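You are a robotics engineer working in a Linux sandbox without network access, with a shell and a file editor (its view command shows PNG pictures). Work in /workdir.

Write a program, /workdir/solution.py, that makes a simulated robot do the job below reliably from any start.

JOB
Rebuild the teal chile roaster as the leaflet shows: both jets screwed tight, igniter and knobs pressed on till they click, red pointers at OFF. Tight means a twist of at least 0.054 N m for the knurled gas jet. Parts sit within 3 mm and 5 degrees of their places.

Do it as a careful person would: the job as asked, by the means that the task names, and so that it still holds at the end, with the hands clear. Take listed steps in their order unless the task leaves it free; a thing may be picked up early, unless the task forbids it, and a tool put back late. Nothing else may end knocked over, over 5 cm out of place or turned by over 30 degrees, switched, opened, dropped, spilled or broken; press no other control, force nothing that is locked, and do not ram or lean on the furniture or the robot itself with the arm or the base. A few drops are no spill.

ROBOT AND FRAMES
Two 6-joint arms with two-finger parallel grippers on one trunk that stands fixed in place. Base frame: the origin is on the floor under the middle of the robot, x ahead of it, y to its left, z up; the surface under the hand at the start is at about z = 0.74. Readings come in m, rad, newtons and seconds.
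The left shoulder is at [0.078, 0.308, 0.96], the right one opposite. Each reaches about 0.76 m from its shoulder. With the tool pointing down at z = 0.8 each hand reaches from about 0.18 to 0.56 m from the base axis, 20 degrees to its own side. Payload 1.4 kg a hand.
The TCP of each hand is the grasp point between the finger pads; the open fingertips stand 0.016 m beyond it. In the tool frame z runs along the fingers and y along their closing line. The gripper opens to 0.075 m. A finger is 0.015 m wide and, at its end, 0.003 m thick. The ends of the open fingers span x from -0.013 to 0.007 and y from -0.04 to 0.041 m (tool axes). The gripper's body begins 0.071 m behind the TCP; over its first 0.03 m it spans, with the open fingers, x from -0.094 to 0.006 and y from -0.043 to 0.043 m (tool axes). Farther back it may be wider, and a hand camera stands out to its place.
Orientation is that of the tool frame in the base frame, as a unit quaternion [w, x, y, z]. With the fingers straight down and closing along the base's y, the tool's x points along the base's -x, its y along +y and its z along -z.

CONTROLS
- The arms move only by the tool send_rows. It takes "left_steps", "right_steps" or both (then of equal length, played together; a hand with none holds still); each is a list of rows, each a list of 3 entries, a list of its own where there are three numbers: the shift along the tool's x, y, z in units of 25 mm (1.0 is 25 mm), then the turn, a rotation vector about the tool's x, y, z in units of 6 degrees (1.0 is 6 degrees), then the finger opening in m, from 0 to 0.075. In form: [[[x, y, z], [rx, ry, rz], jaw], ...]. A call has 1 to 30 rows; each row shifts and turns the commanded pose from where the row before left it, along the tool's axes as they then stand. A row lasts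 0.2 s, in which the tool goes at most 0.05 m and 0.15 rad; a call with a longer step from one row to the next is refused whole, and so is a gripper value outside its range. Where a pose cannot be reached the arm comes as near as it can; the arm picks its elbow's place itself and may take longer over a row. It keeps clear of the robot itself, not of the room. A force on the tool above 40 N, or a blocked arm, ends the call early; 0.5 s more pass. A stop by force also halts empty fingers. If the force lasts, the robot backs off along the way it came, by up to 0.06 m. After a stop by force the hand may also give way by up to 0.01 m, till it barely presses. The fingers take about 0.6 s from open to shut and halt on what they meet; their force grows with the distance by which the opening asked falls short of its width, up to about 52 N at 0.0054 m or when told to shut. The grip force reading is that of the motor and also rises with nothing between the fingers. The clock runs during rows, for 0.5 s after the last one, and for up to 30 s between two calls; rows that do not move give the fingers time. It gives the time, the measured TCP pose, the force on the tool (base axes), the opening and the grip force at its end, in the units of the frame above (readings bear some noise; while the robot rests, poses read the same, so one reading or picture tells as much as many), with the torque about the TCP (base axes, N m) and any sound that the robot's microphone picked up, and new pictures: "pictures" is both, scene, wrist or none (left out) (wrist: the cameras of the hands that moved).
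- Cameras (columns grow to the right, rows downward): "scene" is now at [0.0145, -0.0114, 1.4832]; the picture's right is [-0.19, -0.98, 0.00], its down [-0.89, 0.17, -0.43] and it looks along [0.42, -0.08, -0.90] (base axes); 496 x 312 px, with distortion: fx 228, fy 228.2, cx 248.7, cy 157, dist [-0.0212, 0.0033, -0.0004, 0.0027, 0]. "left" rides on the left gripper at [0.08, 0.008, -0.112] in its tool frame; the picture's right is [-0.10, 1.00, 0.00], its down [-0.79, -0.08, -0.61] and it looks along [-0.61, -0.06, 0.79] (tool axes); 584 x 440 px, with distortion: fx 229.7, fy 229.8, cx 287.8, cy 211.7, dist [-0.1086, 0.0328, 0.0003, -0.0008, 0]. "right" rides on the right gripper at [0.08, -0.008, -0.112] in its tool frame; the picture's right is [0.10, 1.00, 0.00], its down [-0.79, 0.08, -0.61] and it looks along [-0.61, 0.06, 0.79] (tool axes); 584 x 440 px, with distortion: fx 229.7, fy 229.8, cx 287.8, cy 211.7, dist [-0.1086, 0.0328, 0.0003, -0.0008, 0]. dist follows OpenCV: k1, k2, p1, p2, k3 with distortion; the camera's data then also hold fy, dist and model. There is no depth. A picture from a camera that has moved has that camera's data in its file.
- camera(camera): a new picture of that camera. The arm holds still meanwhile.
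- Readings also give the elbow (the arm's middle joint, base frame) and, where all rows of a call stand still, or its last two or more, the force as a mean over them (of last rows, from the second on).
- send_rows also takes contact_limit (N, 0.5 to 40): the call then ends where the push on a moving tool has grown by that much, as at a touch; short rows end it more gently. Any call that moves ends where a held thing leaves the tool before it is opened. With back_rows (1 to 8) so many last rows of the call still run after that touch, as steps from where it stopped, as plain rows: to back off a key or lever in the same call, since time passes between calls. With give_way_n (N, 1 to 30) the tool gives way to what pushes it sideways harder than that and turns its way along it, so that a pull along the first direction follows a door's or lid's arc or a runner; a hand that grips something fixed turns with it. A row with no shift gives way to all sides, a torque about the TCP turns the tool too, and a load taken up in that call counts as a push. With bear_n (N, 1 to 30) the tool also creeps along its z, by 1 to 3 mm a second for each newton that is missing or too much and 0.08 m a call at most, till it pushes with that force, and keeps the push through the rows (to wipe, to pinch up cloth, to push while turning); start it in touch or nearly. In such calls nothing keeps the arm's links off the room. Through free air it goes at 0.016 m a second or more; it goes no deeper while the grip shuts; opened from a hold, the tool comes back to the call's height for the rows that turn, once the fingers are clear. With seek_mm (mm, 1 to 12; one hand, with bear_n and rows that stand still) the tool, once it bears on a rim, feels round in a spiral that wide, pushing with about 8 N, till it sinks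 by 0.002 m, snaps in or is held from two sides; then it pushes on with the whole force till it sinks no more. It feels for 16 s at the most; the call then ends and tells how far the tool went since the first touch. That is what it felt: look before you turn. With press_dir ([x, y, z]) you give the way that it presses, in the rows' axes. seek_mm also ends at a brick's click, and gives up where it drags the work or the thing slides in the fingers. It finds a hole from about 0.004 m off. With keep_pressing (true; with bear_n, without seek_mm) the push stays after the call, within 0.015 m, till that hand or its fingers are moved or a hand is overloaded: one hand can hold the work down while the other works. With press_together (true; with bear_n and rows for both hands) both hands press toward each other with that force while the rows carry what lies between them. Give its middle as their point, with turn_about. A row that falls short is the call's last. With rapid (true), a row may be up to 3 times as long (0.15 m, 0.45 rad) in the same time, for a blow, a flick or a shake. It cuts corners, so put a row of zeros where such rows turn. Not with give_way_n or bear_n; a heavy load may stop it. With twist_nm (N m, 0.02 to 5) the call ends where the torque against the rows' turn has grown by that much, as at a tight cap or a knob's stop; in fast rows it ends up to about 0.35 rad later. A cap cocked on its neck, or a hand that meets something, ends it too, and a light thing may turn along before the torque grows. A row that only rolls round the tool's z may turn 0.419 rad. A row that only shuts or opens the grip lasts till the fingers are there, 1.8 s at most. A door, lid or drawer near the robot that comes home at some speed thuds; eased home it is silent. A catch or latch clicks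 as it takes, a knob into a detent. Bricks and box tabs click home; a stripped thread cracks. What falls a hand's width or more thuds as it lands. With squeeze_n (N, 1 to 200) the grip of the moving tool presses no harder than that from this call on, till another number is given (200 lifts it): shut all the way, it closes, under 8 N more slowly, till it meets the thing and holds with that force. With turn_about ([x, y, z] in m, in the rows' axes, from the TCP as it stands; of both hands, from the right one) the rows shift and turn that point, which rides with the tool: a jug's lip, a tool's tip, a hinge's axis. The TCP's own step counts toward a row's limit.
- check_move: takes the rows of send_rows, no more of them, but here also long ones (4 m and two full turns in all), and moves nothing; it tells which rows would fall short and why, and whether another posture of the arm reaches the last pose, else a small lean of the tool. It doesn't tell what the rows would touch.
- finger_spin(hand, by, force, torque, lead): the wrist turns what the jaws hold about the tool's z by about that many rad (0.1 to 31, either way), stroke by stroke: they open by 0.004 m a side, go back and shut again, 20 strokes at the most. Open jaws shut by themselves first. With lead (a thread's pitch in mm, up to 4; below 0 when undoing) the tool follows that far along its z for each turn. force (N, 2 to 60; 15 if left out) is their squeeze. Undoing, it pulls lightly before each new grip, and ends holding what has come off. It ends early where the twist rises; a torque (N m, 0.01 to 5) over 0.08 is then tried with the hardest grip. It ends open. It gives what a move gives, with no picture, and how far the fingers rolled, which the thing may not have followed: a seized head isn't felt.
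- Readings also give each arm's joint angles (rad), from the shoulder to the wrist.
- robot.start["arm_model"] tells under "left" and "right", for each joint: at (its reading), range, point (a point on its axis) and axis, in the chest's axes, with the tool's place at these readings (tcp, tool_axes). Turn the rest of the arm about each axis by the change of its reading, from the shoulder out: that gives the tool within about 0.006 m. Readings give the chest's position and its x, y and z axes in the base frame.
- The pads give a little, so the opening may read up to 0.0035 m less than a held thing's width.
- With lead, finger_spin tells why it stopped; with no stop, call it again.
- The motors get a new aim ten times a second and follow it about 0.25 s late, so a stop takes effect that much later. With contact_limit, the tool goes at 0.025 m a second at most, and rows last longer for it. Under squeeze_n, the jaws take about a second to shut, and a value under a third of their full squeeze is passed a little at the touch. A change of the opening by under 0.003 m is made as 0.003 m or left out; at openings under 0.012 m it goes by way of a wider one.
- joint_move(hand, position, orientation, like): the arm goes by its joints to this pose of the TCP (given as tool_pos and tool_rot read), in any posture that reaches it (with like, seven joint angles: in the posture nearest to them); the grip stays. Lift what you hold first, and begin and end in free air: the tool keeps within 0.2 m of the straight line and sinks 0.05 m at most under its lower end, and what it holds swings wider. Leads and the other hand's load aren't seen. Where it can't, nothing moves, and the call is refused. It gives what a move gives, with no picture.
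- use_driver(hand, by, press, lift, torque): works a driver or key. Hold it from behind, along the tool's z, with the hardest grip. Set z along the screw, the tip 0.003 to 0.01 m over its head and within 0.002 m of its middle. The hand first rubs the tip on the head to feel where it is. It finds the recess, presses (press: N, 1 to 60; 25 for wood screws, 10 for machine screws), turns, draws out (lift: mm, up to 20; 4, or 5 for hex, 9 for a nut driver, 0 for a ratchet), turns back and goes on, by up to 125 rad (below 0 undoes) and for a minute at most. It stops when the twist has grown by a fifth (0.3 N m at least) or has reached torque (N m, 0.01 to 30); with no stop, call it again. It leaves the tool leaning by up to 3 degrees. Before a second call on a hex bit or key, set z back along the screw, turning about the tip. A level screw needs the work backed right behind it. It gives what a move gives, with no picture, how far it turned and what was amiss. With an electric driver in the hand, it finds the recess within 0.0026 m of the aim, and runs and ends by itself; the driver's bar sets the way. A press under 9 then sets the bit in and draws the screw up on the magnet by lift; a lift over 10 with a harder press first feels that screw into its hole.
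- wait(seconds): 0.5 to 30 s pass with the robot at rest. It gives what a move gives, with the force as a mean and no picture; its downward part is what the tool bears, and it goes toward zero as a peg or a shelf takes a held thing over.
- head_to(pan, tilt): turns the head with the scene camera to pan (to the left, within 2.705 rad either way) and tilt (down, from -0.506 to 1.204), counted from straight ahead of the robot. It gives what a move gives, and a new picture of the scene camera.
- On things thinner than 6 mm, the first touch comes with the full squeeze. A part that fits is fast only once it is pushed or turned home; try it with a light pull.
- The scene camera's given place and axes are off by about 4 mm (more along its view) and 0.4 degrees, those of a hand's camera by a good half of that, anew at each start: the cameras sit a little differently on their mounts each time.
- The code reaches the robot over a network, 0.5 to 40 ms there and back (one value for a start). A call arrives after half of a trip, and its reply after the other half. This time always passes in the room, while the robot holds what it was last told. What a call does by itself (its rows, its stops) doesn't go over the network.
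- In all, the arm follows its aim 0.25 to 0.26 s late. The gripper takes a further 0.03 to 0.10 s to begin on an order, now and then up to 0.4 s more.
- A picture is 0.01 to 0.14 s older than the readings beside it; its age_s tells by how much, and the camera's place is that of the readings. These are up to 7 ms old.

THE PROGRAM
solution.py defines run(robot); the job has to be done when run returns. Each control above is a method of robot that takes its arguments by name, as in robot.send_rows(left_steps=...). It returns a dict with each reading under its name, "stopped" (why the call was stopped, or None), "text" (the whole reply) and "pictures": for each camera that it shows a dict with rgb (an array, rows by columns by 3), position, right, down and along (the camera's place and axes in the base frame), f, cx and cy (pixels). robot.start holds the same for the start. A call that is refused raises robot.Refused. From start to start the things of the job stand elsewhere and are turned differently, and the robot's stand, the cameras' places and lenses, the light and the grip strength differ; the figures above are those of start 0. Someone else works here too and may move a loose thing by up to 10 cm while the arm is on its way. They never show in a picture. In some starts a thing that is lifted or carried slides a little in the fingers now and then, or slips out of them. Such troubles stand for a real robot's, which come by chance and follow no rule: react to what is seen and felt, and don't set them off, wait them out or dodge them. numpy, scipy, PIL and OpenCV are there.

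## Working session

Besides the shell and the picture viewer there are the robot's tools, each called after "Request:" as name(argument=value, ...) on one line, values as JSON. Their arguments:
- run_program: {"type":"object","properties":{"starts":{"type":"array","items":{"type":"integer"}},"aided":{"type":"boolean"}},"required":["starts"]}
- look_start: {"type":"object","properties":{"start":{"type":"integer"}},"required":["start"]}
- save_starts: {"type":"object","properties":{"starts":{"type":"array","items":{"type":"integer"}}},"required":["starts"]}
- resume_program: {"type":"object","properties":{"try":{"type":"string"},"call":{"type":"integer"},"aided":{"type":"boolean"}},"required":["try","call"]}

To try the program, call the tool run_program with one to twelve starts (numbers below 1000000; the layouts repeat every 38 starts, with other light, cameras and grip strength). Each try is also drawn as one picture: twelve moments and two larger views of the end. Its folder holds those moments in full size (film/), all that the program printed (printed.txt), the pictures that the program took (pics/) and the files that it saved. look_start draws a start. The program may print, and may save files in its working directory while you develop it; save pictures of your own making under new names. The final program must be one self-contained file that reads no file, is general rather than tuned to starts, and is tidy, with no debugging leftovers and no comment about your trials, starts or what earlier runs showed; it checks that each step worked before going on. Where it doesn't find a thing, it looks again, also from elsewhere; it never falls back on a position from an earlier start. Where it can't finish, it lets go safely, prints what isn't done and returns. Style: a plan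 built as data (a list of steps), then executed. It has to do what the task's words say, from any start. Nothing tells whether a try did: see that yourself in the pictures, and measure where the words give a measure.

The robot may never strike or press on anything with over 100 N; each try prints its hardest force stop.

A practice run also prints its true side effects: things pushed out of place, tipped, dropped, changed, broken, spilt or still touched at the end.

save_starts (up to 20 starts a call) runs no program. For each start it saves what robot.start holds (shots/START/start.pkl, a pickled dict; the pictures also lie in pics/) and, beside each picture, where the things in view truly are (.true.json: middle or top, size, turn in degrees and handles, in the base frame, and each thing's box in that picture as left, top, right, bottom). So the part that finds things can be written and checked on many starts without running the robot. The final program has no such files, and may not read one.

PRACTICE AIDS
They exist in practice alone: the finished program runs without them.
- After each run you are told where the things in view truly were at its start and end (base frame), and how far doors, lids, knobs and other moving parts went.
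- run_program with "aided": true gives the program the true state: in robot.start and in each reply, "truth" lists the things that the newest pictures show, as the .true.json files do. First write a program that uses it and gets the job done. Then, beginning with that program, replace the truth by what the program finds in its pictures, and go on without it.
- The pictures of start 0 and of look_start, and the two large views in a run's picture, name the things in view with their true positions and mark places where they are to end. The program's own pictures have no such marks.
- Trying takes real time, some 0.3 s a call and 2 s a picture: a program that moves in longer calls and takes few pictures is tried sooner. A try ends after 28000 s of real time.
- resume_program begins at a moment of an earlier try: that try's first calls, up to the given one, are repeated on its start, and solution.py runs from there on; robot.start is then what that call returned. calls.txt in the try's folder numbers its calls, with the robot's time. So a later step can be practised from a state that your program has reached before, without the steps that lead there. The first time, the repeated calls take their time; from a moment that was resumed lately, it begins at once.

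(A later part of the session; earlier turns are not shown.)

```bash
cd /workdir; F='^#[0-9]* poised|again gas knob|again roasting|missing [sgri]|inspect|confirm|sight'; python tools/lg.py 54 17 1 826 960 | grep -Ev "$F" | cut -c1-165 | awk '{k=$0; sub(/^#[0-9]+ /,"",k); if (!(k in s)) print; s[k]=1}'; python tools/lg.py 54 4 1 738 2000 | grep -Ev "$F" | cut -c1-165 | awk '{k=$0; sub(/^#[0-9]+ /,"",k); if (!(k in s)) print; s[k]=1}' | head -48
```

```text
##### 054_start17
#828 again pan support s0.98 n140 | err [ 1.3 -2.1 0.5] tilt 0 dyaw -0.0
#833 gripped 7.60 7.60 (-0.1 -0.6 0.1 | 0.1 0.0 -0.1)
#836 INJECTED pan support (280.7 120.6 871.8 | yaw -55.5 tilt 4.8) -> [277.7 122. 872.8]
#838 TROUBLE the right arm stopped: the held thing left the tool (injected)
#846 load pan support s0.47 n27 (-1.0 0.0 -0.4 | -0.0 -0.9 -0.0) | err [-10.8 12.3 32.8] rel [-11.4 12.5 32.8] true [-48.6 48.5 21.5] tilt 28 dyaw 2.7
#854 load pan support s0.46 n37 (1.0 -0.0 -0.7 | -0.0 -0.3 -0.0) | err [-11.9 12.3 33.4] rel [-12.5 12.7 33.4] true [-47.6 48.4 -0.5] tilt 29 dyaw 1.6
#860 lowered (-1.0 2.4 29.1 | 0.8 0.3 0.2) 29.08 w7.3 bend 0.88
#869 load pan support s0.62 n40 (6.4 0.0 32.4 | -0.0 31.9 -0.0) | err [ -6.3 7.4 -16.4] rel [ -7.7 7.6 -16.4] true [-47.5 49.4 -0.5] tilt 28 dyaw 0.9
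#869 TROUBLE the pan support has turned in the fingers
#877 load pan support s0.48 n67 (-3.0 0.0 1.4 | -0.0 -0.8 -0.0) | err [ -5.1 5.7 -15.9] rel [ -6.5 5.8 -15.9] true [-48.6 48.5 22.5] tilt 28 dyaw 1.0
#877 station 30.61 False (290.6 -22.4 801.0 | yaw 49.7 tilt 0.0)
#888 load pan support s0.82 n80 (-7.5 -0.0 -14.4 | -0.0 -4.6 0.0) | err [ 0.9 0.3 -0.5] rel [-0.9 -0.5 -0.5] true [-62.4 -63.7 43.5] tilt 3 dyaw 0.9
#894 lowered (-1.1 -0.1 -0.9 | -0.1 0.2 0.0) -0.92 w7.3 bend 1.85
#897 route 0.00 left (289.9 -22.2 801.0 | yaw 49.7 tilt 0.0) (290.8 -21.1 841.0 | yaw 0.0 tilt 0.0)
#901 again pan support s0.76 n111 | err [3.3 0.4 0.5] rel [ 1.5 -0.8 0.5] true [-56.8 -57.2 0.5] tilt 0 dyaw -1.9
#904 gripped 7.30 7.60 (-0.8 -0.0 0.0 | 0.3 0.2 0.1)
#915 load pan support s0.96 n50 (1.5 0.0 -2.1 | -0.0 1.8 -0.0) | err [2. 1.5 0.7] rel [-0.4 0.5 0.7] true [-56.7 59.3 29.5] tilt 0 dyaw -0.2
#925 lowered (1.1 -0.6 1.2 | -0.0 -0.3 -0.2) 1.21 w7.3 bend 1.78
#934 verdict True True [ 2.4 -1.1 -0.5] 0
#934 ===== seat_part put in the front right pan support real 2400 cpu 82
#938 missing pan support truly [ 455. -129. 764.] -90.0 76
##### 054_start4
#740 again pan support s0.90 n123 | err [-1.5 -4.1 0.5] tilt 0 dyaw -1.7
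#747 gripped 7.50 7.60 (0.3 0.3 0.4 | 0.0 0.2 -0.0)
#756 load pan support s0.59 n36 (0.3 -0.0 -0.1 | -0.0 -1.0 -0.0) | err [-5.3 -0.7 10.6] rel [ 0.8 0.5 10.6] true [-60.7 57. 17.5] tilt 1 dyaw -0.4
#764 lowered (-0.3 0.3 9.9 | 0.1 -0.1 0.1) 9.86 w7.5 bend 1.27
#773 lowered (1.0 -0.2 9.7 | 0.3 -0.1 0.2) 9.69 w7.5 bend 1.28
#783 lowered (-0.9 0.6 9.9 | 0.1 -0.1 0.0) 9.86 w7.5 bend 1.28
#793 lowered (0.6 0.4 9.8 | -0.0 0.3 0.0) 9.76 w7.5 bend 1.26
#803 lowered (-1.2 0.4 9.8 | 0.4 -0.5 -0.1) 9.80 w7.5 bend 1.29
#813 lowered (0.1 -0.6 9.6 | 0.4 -0.3 0.0) 9.60 w7.5 bend 1.29
#821 lowered (-1.0 1.4 16.9 | -0.1 0.1 -0.1) 16.87 w7.5 bend 1.25
#830 load pan support s0.63 n36 (-1.4 0.0 -0.0 | -0.0 -1.6 -0.0) | err [-6.5 -1. 16.2] rel [-0.2 0.2 16.2] true [-57.8 58.2 13.5] tilt 2 dyaw -0.4
#837 lowered (-0.1 0.5 16.3 | 0.2 -0.1 0.1) 16.29 w7.5 bend 1.27
#845 lowered (2.2 -1.6 15.8 | 0.1 0.1 -0.1) 15.80 w7.5 bend 1.27
#853 lowered (-1.0 0.6 16.5 | -0.2 -0.5 -0.3) 16.53 w7.5 bend 1.27
#861 lowered (1.7 -0.2 16.3 | 0.2 0.2 0.0) 16.31 w7.5 bend 1.27
#869 lowered (-1.1 0.2 16.5 | 0.3 -0.4 -0.1) 16.51 w7.5 bend 1.29
#877 lowered (1.6 -2.4 16.2 | 0.6 0.1 -0.1) 16.17 w7.5 bend 1.29
#884 lowered (-1.0 0.9 16.6 | -0.4 -0.3 0.0) 16.61 w7.5 bend 1.26
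#892 lowered (0.2 0.9 16.4 | 0.1 0.1 0.3) 16.40 w7.5 bend 1.26
#894 TROUBLE GIVEN UP Overtime()
#902 load pan support s0.49 n36 (-0.7 0.0 -0.1 | -0.0 -1.0 -0.0) | err [-6.6 -2.2 16.3] rel [-0.4 -0.1 16.3] true [-61.6 54. 23.5] tilt 2 dyaw 0.2
#902 ===== stand_back real 2491 cpu 56
#912 load pan support s0.72 n53 (3.0 0.0 2.3 | 0.0 0.7 0.0) | err [-5.3 -4.9 11. ] tilt 1 dyaw 0.2
#920 lowered (-0.5 -0.8 9.9 | -0.1 0.3 0.1) 9.94 w7.5 bend 1.08
#930 lowered (2.9 0.2 9.8 | 0.0 0.1 -0.0) 9.83 w7.5 bend 1.06
#940 lowered (1.6 -0.0 9.8 | 0.1 -0.6 0.1) 9.80 w7.5 bend 1.09
#947 lowered (1.4 2.3 9.6 | -0.3 -0.3 -0.0) 9.61 w7.5 bend 1.08
#957 lowered (0.4 -1.3 9.8 | -0.1 -0.2 0.1) 9.82 w7.5 bend 1.09
#967 lowered (2.1 -1.6 9.9 | 0.0 0.1 -0.1) 9.93 w7.5 bend 1.07
#976 lowered (-0.1 1.8 9.8 | 0.0 -0.4 0.1) 9.82 w7.5 bend 1.10
#987 load pan support s0.70 n53 (1.0 0.0 1.9 | 0.0 -0.2 0.0) | err [-6.3 -3.7 9.1] tilt 1 dyaw 0.1
#996 lowered (1.5 -0.5 8.1 | 0.1 -0.3 -0.0) 8.05 w7.5 bend 1.08
#1006 lowered (4.0 1.4 7.9 | 0.1 0.4 -0.0) 7.89 w7.5 bend 1.03
#1016 lowered (-1.1 -0.5 7.9 | -0.1 -0.4 -0.0) 7.94 w7.5 bend 1.10
#1024 lowered (0.6 1.7 7.7 | -0.1 0.5 -0.1) 7.71 w7.5 bend 1.05
#1034 lowered (-0.3 -1.3 7.8 | -0.0 -0.3 0.1) 7.85 w7.5 bend 1.09
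#1041 lowered (4.1 -0.9 23.4 | 0.1 -0.3 -0.1) 23.42 w7.5 bend 1.03
#1050 load pan support s0.87 n47 (-0.5 -0.0 -0.9 | 0.0 0.1 0.0) | err [-5. -3.8 9.3] tilt 1 dyaw 0.4
#1055 TROUBLE STUCK Overtime()
#1055 end real 2845 cpu 59
```

```bash
cd /workdir; wc -l src/*; cat src/80_bench.py
```

```text
     4 src/05_dev.py
    87 src/10_geometry.py
    55 src/20_arm.py
   182 src/30_solids.py
   198 src/40_vision.py
    81 src/50_roaster.py
    72 src/51_hand.py
    88 src/52_models.py
   170 src/54_parts.py
    87 src/60_calibration.py
   199 src/70_arm.py
   446 src/80_bench.py
   117 src/82_route.py
   490 src/84_skills.py
    31 src/90_plan.py
    85 src/95_run.py
  2392 total
# --------------------------------------------------------------- the bench

TABLE_PLACES = grid((490, 0), (330, 570), 3).reshape(-1, 3)
LEFTWARD, RIGHTWARD, FORWARD, DOWNWARD = (0.3, 0.8, -1), (0.3, -0.8, -1), (0.9, 0, -1), (0, 0, -1)    # looks
ARMS_APART = 155.0    # the robot keeps the middles of its arms about so far from each other
VIEW_ATTITUDES = np.array([hand_pose((0, 0, 0), yaw, lean) @ at(0, 0, 0, roll)
                           for yaw in range(-75, 76, 25) for lean in range(0, 61, 5)
                           for roll in range(-90, 91, 30)])


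class Bench:
    """Both arms, and what their cameras have told about the things on the table."""

    def __init__(self, robot):
        self.robot, self.calibration = robot, Calibration()
        self.arms = [Arm(robot, side, self.calibration) for side in SHOULDER]
        self.loose = []     # parts that lie about
        self.fitted = []    # steps whose parts sit on their seats
        self.rejected = []  # steps whose parts were found to sit badly, once for each time
        self.traces = {kind: [] for kind in KINDS}    # where parts were lost sight of
        self.unsought = set()    # kinds that have not been looked for since
        self.surveyed = False    # whether the roaster has been looked for since it was last seen

    @property
    def roaster(self):
        return self.calibration.place(ROASTER)

    @property
    def carrier(self):
        """The arm that holds a part, if any does."""
        return next((arm for arm in self.arms if arm.load), None)

    def fixtures(self, without=None):
        return ([(landmark.shape, self.calibration.place(landmark)) for landmark in LANDMARKS]
                + [(step.kind.shape, self.roaster @ step.seat) for step in self.fitted
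                   if step is not without])

    def bodies(self, without=None):
        poses = {part: part.pose for part in self.loose}
        poses.update({arm.load: arm.pose @ arm.held for arm in self.arms if arm.load})
        return self.fixtures(without) + [(part.kind.shape, pose) for part, pose in poses.items()
                                         if part is not without]

    def around(self, arm, without=None):
        """What lies in an arm's view or way. That includes the other hand while it holds something."""
        return self.bodies(without) + self.busy_hand(self.other(arm))

    def busy_hand(self, arm):
        return [(hand_shape(round(arm.width)), arm.pose), (CAMERA_BODY, arm.pose)] if arm.load else []

    def relief(self, without=None, arm=None):
        bodies = self.around(arm, arm.load) if arm else self.bodies(without)
        return Relief([*bodies, (KEEP_OUT, self.calibration.place(BOARD))])

    def free_seats(self, kind):
        return [self.roaster @ step.seat for step in PLAN
                if step.kind is kind and step not in self.fitted]

    def homes(self, kind):
        return [self.calibration.place(STAND) @ home for home in kind.homes]

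    def other(self, arm):
        return self.arms[arm is self.arms[0]]

    def nearer_arm(self, point):
        return min(self.arms, key=lambda arm: norm(point - SHOULDER[arm.side]))

    # Moving the cameras

    def park(self, arm):
        pose = hand_pose((250, 450 * arm.sign, 960), 40 * arm.sign, 10)
        if norm(arm.pose[:3, 3] - pose[:3, 3]) > 60:
            arm.follow(arm.way_to(pose, self.relief(arm=arm)))

    def move(self, arm, pose):
        self.park(self.other(arm))
        arm.follow(arm.way_to(pose, self.relief(arm=arm)))

    def viewpoints(self, arm, point, distance, direction):
        """Poses from which the hand camera sees a point past the fingers, about so, the best first."""
        other, attitudes = self.other(arm), at(0, 0, 0, arm.heading(point)) @ VIEW_ATTITUDES
        sights = attitudes[:, :3, :3] @ (-0.27, 0, 0.96)
        slant = np.degrees(np.arccos(np.clip(sights @ direction / norm(direction), -1, 1)))
        slant += 60 * (cast(self.busy_hand(other), point, -sights)[1] == FINGER)
        backs = np.arange(0, 121, 30)[:, None]
        poses = np.array([attitudes] * len(backs))
        poses[..., :3, 3] = point - (distance + backs[..., None]) * sights - poses[..., :3, :3] @ arm.mount[:3, 3]
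        cost = (slant + 0.15 * backs + 3 * arm.strain(poses) + 3 * norm(arm.angles(poses) - arm.q)).ravel()
        poses = poses.reshape(-1, 4, 4)[cost < np.inf]
        cost = cost[cost < np.inf]
        cost[self.relief(arm=arm).clearance(poses, arm.outline(), 22) < 20] = np.inf
        if other.load:
            gap = norm(skeleton(arm.side, poses)[:, :, None] - skeleton(other.side, other.pose)).min((1, 2))
            cost += np.interp(gap - ARMS_APART, (0, 45), (45, 0), left=np.inf)
        return poses[best_apart(carry(poses, np.array([(0, 0, -150)]))[:, 0], -cost, 35, 12)]

    def look(self, arm, point, distance, direction=DOWNWARD):
        """Take a picture of a point. If the other arm is loaded it stays, and this one goes back the same way."""
        if not arm.load:
            arm.jaw = 75.0
        if not (guest := self.other(arm).load):
            self.park(self.other(arm))
        for pose in self.viewpoints(arm, point, distance, np.array(direction)):
            path = [arm.command, *arm.way_to(pose, self.relief(arm=arm))]
            if not guest or arm.can_follow(path):
                arm.follow(path)
                arm.play([arm.command])
                shot = self.shoot(arm)
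                if guest:
                    arm.follow(path[::-1])
                return shot
        raise Unseen("no view of the place can be reached")

    def shoot(self, arm):
        """Take a picture, and by the landmarks in it correct the calibration and the places of things."""
        shot, place = arm.shoot(self.around(arm)), self.calibration.place
        before = {landmark: place(landmark) for landmark in LANDMARKS}
        shot.landmarks = [landmark for landmark in LANDMARKS if self.sight(arm, shot, landmark)]
        self.surveyed &= ROASTER not in shot.landmarks
        for part in self.loose:
            nearest = min(LANDMARKS, key=lambda landmark: norm((before[landmark] - part.pose)[:3, 3]))
            part.pose = place(nearest) @ inv(before[nearest]) @ part.pose
        arm.locate(shot, self.around(arm))
        return shot

    # Landmarks

    def sight(self, arm, shot, landmark, reach=0):
        """Measure a landmark where it is expected, or up to so far from there."""
        calibration = self.calibration
        calibration.doubt(landmark, 0.15, 0.04)
        expected = calibration.place(landmark)
        H = calibration.sensitivity(arm.side, arm.q, expected[:3, 3], landmark)
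        doubt = calibration.spread(H)
        try:
            fits = [fit_edges(shot, landmark, expected, 4 * doubt, (6, 4, 2, 2))]
            if fits[0].score < 0.65:
                fits += [fit_edges(shot, landmark, expected, 4 * doubt, (16, 12, 8, 6, 4, 2, 2))]
            if reach and fits[-1].score < 0.55:
                fits += [fit_edges(shot, landmark, guess, 4 * doubt + spread(10, 1, 0.2, 3),
                                   (10, 8, 6, 4, 3, 2, 2))
                         for guess in landmark.candidates(shot, expected, reach, reach / 10,
                                                          range(-9, 10, 3), 5)]
        except Unseen:
            return False
        fit = max(fits, key=lambda fit: fit.score)
        seen = twist(fit.pose, expected)
        surprise = seen @ inv(doubt) @ seen
        note("sight " + landmark.name, shot, landmark, fit, seen, surprise)
        if fit.count < 60 or fit.score < np.interp(surprise, (8, 15, 30, 31), (0.32, 0.42, 0.42, 0.55)):
            return False
        if surprise > 30:
            calibration.doubt(landmark, norm(seen[:2]), abs(np.degrees(seen[5])))
        calibration.update(H, seen, fit.information / (4 if landmark is ROASTER else 16))
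        arm.locate(shot, self.around(arm))
        return True

    def survey_roaster(self, arm):
        for distance, direction in ((240, DOWNWARD), (320, DOWNWARD), (220, FORWARD)):
            shot = self.look(arm, carry(self.roaster, (-30, 0, 0)), distance, direction)
            if ROASTER in shot.landmarks or self.sight(arm, shot, ROASTER, 55):
                self.surveyed = True
                return
        self.find_landmarks()
        raise Trouble("the roaster was not where it had been")

    def find_landmarks(self):
        """Find the roaster, the board and the stand with the head's camera."""
        for arm in self.arms:
            self.park(arm)
        missing = list(LANDMARKS)
        for pan, tilt in ((0, 0.95), (0.35, 0.85), (-0.35, 0.85)):
            picture = self.robot.head_to(pan=pan, tilt=tilt)["pictures"]["scene"]
            shot = Shot(picture, camera_pose(picture))
            for landmark in list(missing):
                fit = overview(shot, landmark)
                note("overview " + landmark.name, shot, landmark, fit)
                if fit.score > 0.35:
                    self.calibration.put(landmark, fit.pose, 8, 1.5)
                    missing.remove(landmark)
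            if not missing:
                return
        raise Trouble(f"the {missing[0].name} is not in sight")

    def place_lens(self, arm):
        """Measure where the hand camera sits, by its own fingers over the bare table."""
        for y in (300, 360, 240):
            self.move(arm, hand_pose((320, y * arm.sign, 910), -90 * arm.sign))
            shot, hand = arm.shoot([]), arm.pose
            fit = fit_edges(shot, Fingers(arm.width), hand, spread(3, 3, 0.01, 0.01), (10, 6, 4, 2, 2))
            note("fingers", shot, None, fit, (inv(fit.pose) @ hand)[:3, 3])
            if fit.score > 0.55:
                arm.lens_shift += (inv(fit.pose) @ hand)[:3, 3]
                return
        raise Trouble(f"the {arm.side} fingers can't be made out")

    # Parts

    def rest(self, kind, pose):
        """The pose in which a part would lie about here, and whether it would lie level."""
        seats = [seat for seat in self.free_seats(kind) if abs(seat[2, 3] - pose[2, 3]) < 3]
        for home in self.homes(kind) + seats:
            if norm(home[:2, 3] - pose[:2, 3]) < 6 and pose[2, 2] > 0.98:
                return at(*pose[:2, 3], home[2, 3], yaw_of(pose)), True
        if (rest := kind.rest_like(pose)) is not None:
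            ground, placed, under = Relief(self.fixtures()), pose @ inv(rest), carry(rest, kind.surface)
            high = ground.height(carry(placed, under[under[:, 2] < 2])).max()
            borne = ground.height(circle(placed[:3, 3], 4, 3)).min() > high - 1
            if borne and abs(high - placed[2, 3]) < 5 and tilt_of(placed) < kind.lean + 2:
                return at(*placed[:2, 3], high, yaw_of(placed)) @ rest, True
        return self.grounded(kind, pose), False

    def grounded(self, kind, pose):
        """A pose brought into touch with the table or the board, if it lies in them or just above."""
        points = carry(pose, kind.surface)
        floor = Relief(self.fixtures()).height(points + circle((0, 0, 0), 3, 3)[:, None, :3]).min(0)
        rise = (np.minimum(floor, TABLE + BOARD_TOP) - points[:, 2]).max()
        return raised(pose, rise if rise > -6 else 0)

    def examine(self, arm, shot, kind, pose):
        """Fit a part to a picture, starting from about this pose."""
        def fit(pose, reaches, aslant):
            pose, level = (self.grounded(kind, pose), False) if aslant else self.rest(kind, pose)
            doubt = spread(6, 0.5, 0.5, 8) if level else spread(6, 3, 8, 8)
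            return fit_edges(shot, kind, pose, doubt + arm.spread_at(pose[:3, 3]), reaches)

        def turned_fit(pose, aslant):
            pose = kind.best_turn(shot, fit(pose, (9, 6, 4, 3, 2), aslant).pose)[0]
            return fit(pose, (9, 5, 3, 2, 2) if kind is SCREEN else (3, 2, 2), aslant)

        first = turned_fit(pose, False)
        if 0.25 < first.score < 0.6 and (second := turned_fit(first.pose, True)).score > first.score + 0.15:
            return second
        return first

    def remeasure(self, arm, shot, part):
        """Fit a known part anew, or forget it if the picture does not show it there."""
        fit = best_nearby(lambda pose: self.examine(arm, shot, part.kind, pose), part.pose)
        note("again " + part.kind.name, shot, part.kind, fit)
        if fit.score > (0.3 if norm((fit.pose - part.pose)[:3, 3]) < 4 else 0.45):
            part.pose = self.rest(part.kind, fit.pose)[0]
        else:
            self.forget(part)
        return fit

    def forget(self, part):
        self.loose.remove(part)
        self.lose(part.kind, part.pose)

    def lose(self, kind, pose):
        self.traces[kind].append(pose)
        self.unsought.add(kind)

    def missing(self, kind):
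        there = self.loose + self.fitted + [arm.load for arm in self.arms if arm.load]
        return kind.count - sum(thing.kind is kind for thing in there)

    def take_stock(self, arm, shot):
        """Measure the known parts in a picture anew, and look for those that are missing."""
        shot.blank(self.fixtures())
        for part in [part for part in self.loose if part.kind.in_view(shot, part.pose, 20)]:
            self.remeasure(arm, shot, part)
        arm.locate(shot, self.bodies())
        shot.blank(self.bodies())
        for kind in KINDS:
            # The roaster's top is full of fittings, so it is searched only for what was lost up there.
            lost_high = any(trace[2, 3] > ROASTER.level - 20 for trace in self.traces[kind])
            seats = [seat @ at(0, 0, 0, turn) for seat in self.free_seats(kind)
                     for turn in {0, *kind.spare_turns} if lost_high]
            self.admit(arm, shot, kind, self.homes(kind) + seats + self.traces[kind][-1:])
            if self.missing(kind):
                places = self.open_places(shot)
                places = places[lost_high | (places[:, 2] < ROASTER.level - 20)]
                self.admit(arm, shot, kind, [guess for rest in kind.rests[:1 if kind is JET else None] for guess in
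                                             kind.guesses(shot, headings(rest, ROUND, 15), places, 4)])
                if kind is SCREEN and lost_high and self.missing(kind):
                    self.admit(arm, shot, kind, screen_guesses(shot))

    def open_places(self, shot):
        """Places in a picture where no known part lies. The leaflet behind the board is left out."""
        places = TABLE_PLACES[TABLE_PLACES[:, 0] < self.calibration.place(BOARD)[0, 3] + 175]
        places[:, 2] = Relief(self.fixtures()).height(places)
        places = places[(self.relief().height(places) == places[:, 2]) & (norm(places - shot.eye) < 420)]
        return places[shot.inside(shot.project(places))]

    def admit(self, arm, shot, kind, guesses):
        """Take on the missing parts that a picture shows near these guesses, the clearest first."""
        def evidence(fit):
            return fit.score + kind.likeness(shot, fit.pose)[0]

        fits = [self.examine(arm, shot, kind, kind.best_turn(shot, guess)[0]) for guess in guesses
                if self.missing(kind) and kind.in_view(shot, guess)]
        for fit in sorted(fits, key=evidence, reverse=True):
            note("stock " + kind.name, shot, kind, fit, evidence(fit))
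            new = all(norm((part.pose - fit.pose)[:3, 3]) > 10 for part in self.loose if part.kind is kind)
            clear = (fit.score > 0.45 and evidence(fit) > kind.enough) or (fit.score > 0.6 and fit.count > 100)
            if new and clear and self.missing(kind) and kind.best_turn(shot, fit.pose)[1]:
                astray = all(norm((fit.pose - home)[:3, 3]) > 6 for home in self.homes(kind))
                self.loose.append(Part(kind, self.rest(kind, fit.pose)[0], astray and kind in (JET, IGNITER)))
                arm.locate(shot, self.bodies())
                shot.blank([(kind.shape, fit.pose)])

    def survey_parts(self):
        for landmark, x in ((STAND, -20), (STAND, 160), (BOARD, -110), (BOARD, 70)):
            point = carry(self.calibration.place(landmark), (x, 0, 10))
            arm = self.nearer_arm(point)
            self.take_stock(arm, self.look(arm, point, 260))

    def search(self, kind):
        """The loose parts of a kind. Look where one was lost and, if none is known, all over the table."""
        near = [self.roaster, *self.traces[kind]][-1][:3, 3] * (1, 1, 0)
        points = grid((460, 0), (220, 420), (220, 210)).reshape(-1, 3)
        points = np.array([near, *sorted(points, key=lambda point: norm(point - near))])
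        points[:, 2] = np.maximum(TABLE + 20, Relief(self.fixtures()).height(points, kind.radius // 2))
        points = list(points)
        while (not (parts := [part for part in self.loose if part.kind is kind])
               or (kind in self.unsought and self.missing(kind))):
            if not points:
                self.lose(kind, self.roaster)
                raise Trouble(f"no {kind.name} is to be found")
            arm = self.nearer_arm(points[0])
            self.take_stock(arm, self.look(arm, points.pop(0), 260 + kind.radius / 4))
            self.unsought.discard(kind)
        for part in parts:
            if part.doubtful:
                self.study(part)
        return parts

    def study(self, part):
        """Tell from three sides how a small part lies."""
        kind, arm = part.kind, self.nearer_arm(part.pose[:3, 3])
        point, shots = carry(part.pose, kind.surface.mean(0)), []
        for direction in (LEFTWARD, RIGHTWARD, FORWARD):
            shots.append(self.look(arm, point, 140, direction))
            shots[-1].blank(self.bodies(without=part))
        places, ground = grid(point[:2], 30, 1.5).reshape(-1, 3), Relief(self.fixtures())
        places[:, 2] = ground.height(places)
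        holders = [pose[:3, 3] for pose in self.homes(kind) + self.free_seats(kind)]
        ways = [(rest, np.vstack([places, *holders])) for rest in kind.rests]
        if kind is JET and (propped := ground.height(places, 9) > places[:, 2] + 2).any():
            ways.append((PROPPED, places[propped]))
        merit, pose = likeliest_rest(kind, shots, ways)
        note("study", shots, kind, merit, pose)
        part.pose, part.doubtful = pose if merit > 0.65 else part.pose, False

    def inspect(self, arm, kind, pose, directions):
        """Measure a part on the roaster from some sides. Gives its pose there, if it was seen."""
        doubt, seen = spread(3, 3, 4, 5), False
        for direction in directions:
            middle = carry(self.roaster @ pose, kind.surface.mean(0))
            shot = self.look(arm, middle, 150 + kind.radius, direction)
            guess = self.roaster @ pose
            fit = best_nearby(lambda start: fit_edges(shot, kind, guess, doubt, (8, 5, 3, 2, 2), start), guess)
            note("inspect " + kind.name, shot, kind, fit)
            if fit.score > 0.4:
                pose, seen = inv(self.roaster) @ fit.pose, True
                doubt = inv(inv(doubt) + fit.information / 4) + spread(0.4, 0.4, 0.4, 0.4)
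        return pose if seen else None


def best_nearby(fit_from, pose):
    """The fit from a pose or, if that one is poor, from a little to the side if that is better."""
    fit = fit_from(pose)
    if fit.score > 0.7:
        return fit
    others = [fit_from(at(*shift, 0) @ pose) for shift in ((5, 0), (-5, 0), (0, 5), (0, -5))]
    return max([fit, *others], key=lambda other: other.score + 0.05 * (other is fit))


def knurls(shot, pose):
    """How clearly a picture shows lines along a jet's axis, from -1 to 1."""
    lines = [segment((x, y, 2), (x, y, 10), 1.5) for x, y, *_ in circle((0, 0, 0), JET.shape[0].outer, 1)]
    edges = np.vstack(lines)
    outward, edges = edges[:, :3] * (1, 1, 0) @ pose[:3, :3].T, carry_edges(pose, edges)
    sight = shot.eye - edges[:, :3]
    edges = edges[((outward * sight).sum(1) > 0.45 * norm(outward) * norm(sight)) & shot.sees(edges[:, :3], JET.shape)]
    if len(edges) < 10:
        return 0.0
    pixels, normals = edge_normals(shot, edges)
    pairs = (np.stack([pixels - 0.7 * way, pixels + 0.7 * way], 1) for way in (normals, normals[:, ::-1] * (1, -1)))
    across, along = (np.ptp(shot.sample(shot.bands[..., BLACK], pair), axis=1).mean() for pair in pairs)
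    return (across - along) / (across + along + 0.01)


def pin(shot, pose):
    """The share of the igniter's pin that a picture shows as brass."""
    points = carry(pose, IGNITER.cores[BRASS])
    return np.mean(shot.likeness_at(BRASS, points[None])[0] * shot.sees(points, IGNITER.shape, pose, slack=7))


def likeliest_rest(kind, shots, ways):
    """Among ways of lying and their places, the pose of a jet or the igniter that suits all pictures best."""
    options, body = [], Model(kind.name, kind.shape[:2]) if kind is JET else kind
    for rest, places in ways:
        for attitude in headings(rest, kind.symmetry, 15):
            likeness = np.mean([body.likeness(shot, attitude, places) for shot in shots], 0)
            pose = frame(places[likeness.argmax()]) @ attitude
            fits = [fit_edges(shot, kind, pose, spread(2, 0.7, 0.7, 5), (6, 4, 2, 2)) for shot in shots]
            sign = np.mean([(knurls if kind is JET else pin)(shot, fit.pose) for shot, fit in zip(shots, fits)])
            merit = (0.4 * likeness.max() + np.mean([fit.score for fit in fits]) + 0.07 * (rest is UPRIGHT)
                     + (max(0, sign - 0.15) if kind is JET else min(3 * sign, 0.6)))
            options.append((merit, nudge(pose, np.mean([twist(fit.pose, pose) for fit in fits], 0))))
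    return max(options, key=lambda option: option[0])


def rim_contrast(shot, poses):
    """How well a smooth grey band shows along the screen's rim, for each of many poses."""
    def change(other):
        return np.minimum(abs(outer - other).sum(-1), 0.5)

    ring = circle((0, 0, 4), 1, 0.13)[:, :3]
    inner, outer, beyond = (shot.sample(shot.bands, shot.project(carry(poses, ring * (r, r, 1))))[..., [BLACK, METAL]]
                            for r in (95.5, 99, 105))
    grey, seen = shot.likeness_at(METAL, carry(poses, ring * (97.5, 97.5, 1)))
    merit = 0.3 * grey + seen * (change(beyond) - change(inner) - change(np.roll(outer, 1, 1)))
    return merit.sum(1) / np.maximum(seen.sum(1), 0.6 * len(ring))


def screen_guesses(shot):
    """Poses of the screen at any height and slant above the table. Its handle is found first."""
    rays = TABLE_PLACES[::2] + (0, 0, TABLE) - shot.eye
    places = np.vstack([shot.eye + rays * (z - shot.eye[2]) / rays[:, 2:] for z in (770, 830, 890)])
    fits = [fit_edges(shot, HANDLE, guess, spread(15, 25, 10, 10), (10, 8, 6, 4, 2, 2))
            for guess in HANDLE.guesses(shot, headings(UPRIGHT, 180, 15), places, 5)]
    handle = max(fits, key=lambda fit: fit.score, default=None)
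    if handle is None or handle.score < 0.55:
        return []
    angles = itertools.product([*range(-6, 7, 2), *range(174, 187, 2)], range(-40, 41, 2), range(-32, 33, 4))
    poses = np.array([np.eye(4)] * len(angles := np.array(list(angles)) + (yaw_of(handle.pose), 0, 0)))
    poses[:, :3, :3] = Rotation.from_euler("ZYX", angles, degrees=True).as_matrix()
    poses = np.vstack([frame(shot.eye + share * (handle.pose[:3, 3] - shot.eye)) @ poses @ inv(HANDLE_PLACE)
                       for share in (0.96, 1, 1.04)])
    return list(poses[best_apart(poses[:, :3, 3], rim_contrast(shot, poses), 10, 5)])


def overview(shot, landmark):
    """The best fit of a landmark anywhere in a picture of the whole table."""
    fits = [Fit(None, 0.0, 0, None)]
    for yaw in (0, 180) if landmark is ROASTER else (0,):
        middle = at(520, 0, landmark.level, yaw)
        for rough in landmark.candidates(shot, middle, (200, 420), 12, (-5, 5), 2):
            fits += [fit_edges(shot, landmark, guess, spread(10, 2, 0.5, 5), (6, 4, 3, 2, 2))
                     for guess in landmark.candidates(shot, rough, 16, 4, range(-15, 16, 3), 1)]
    return max(fits, key=lambda fit: fit.score)
```

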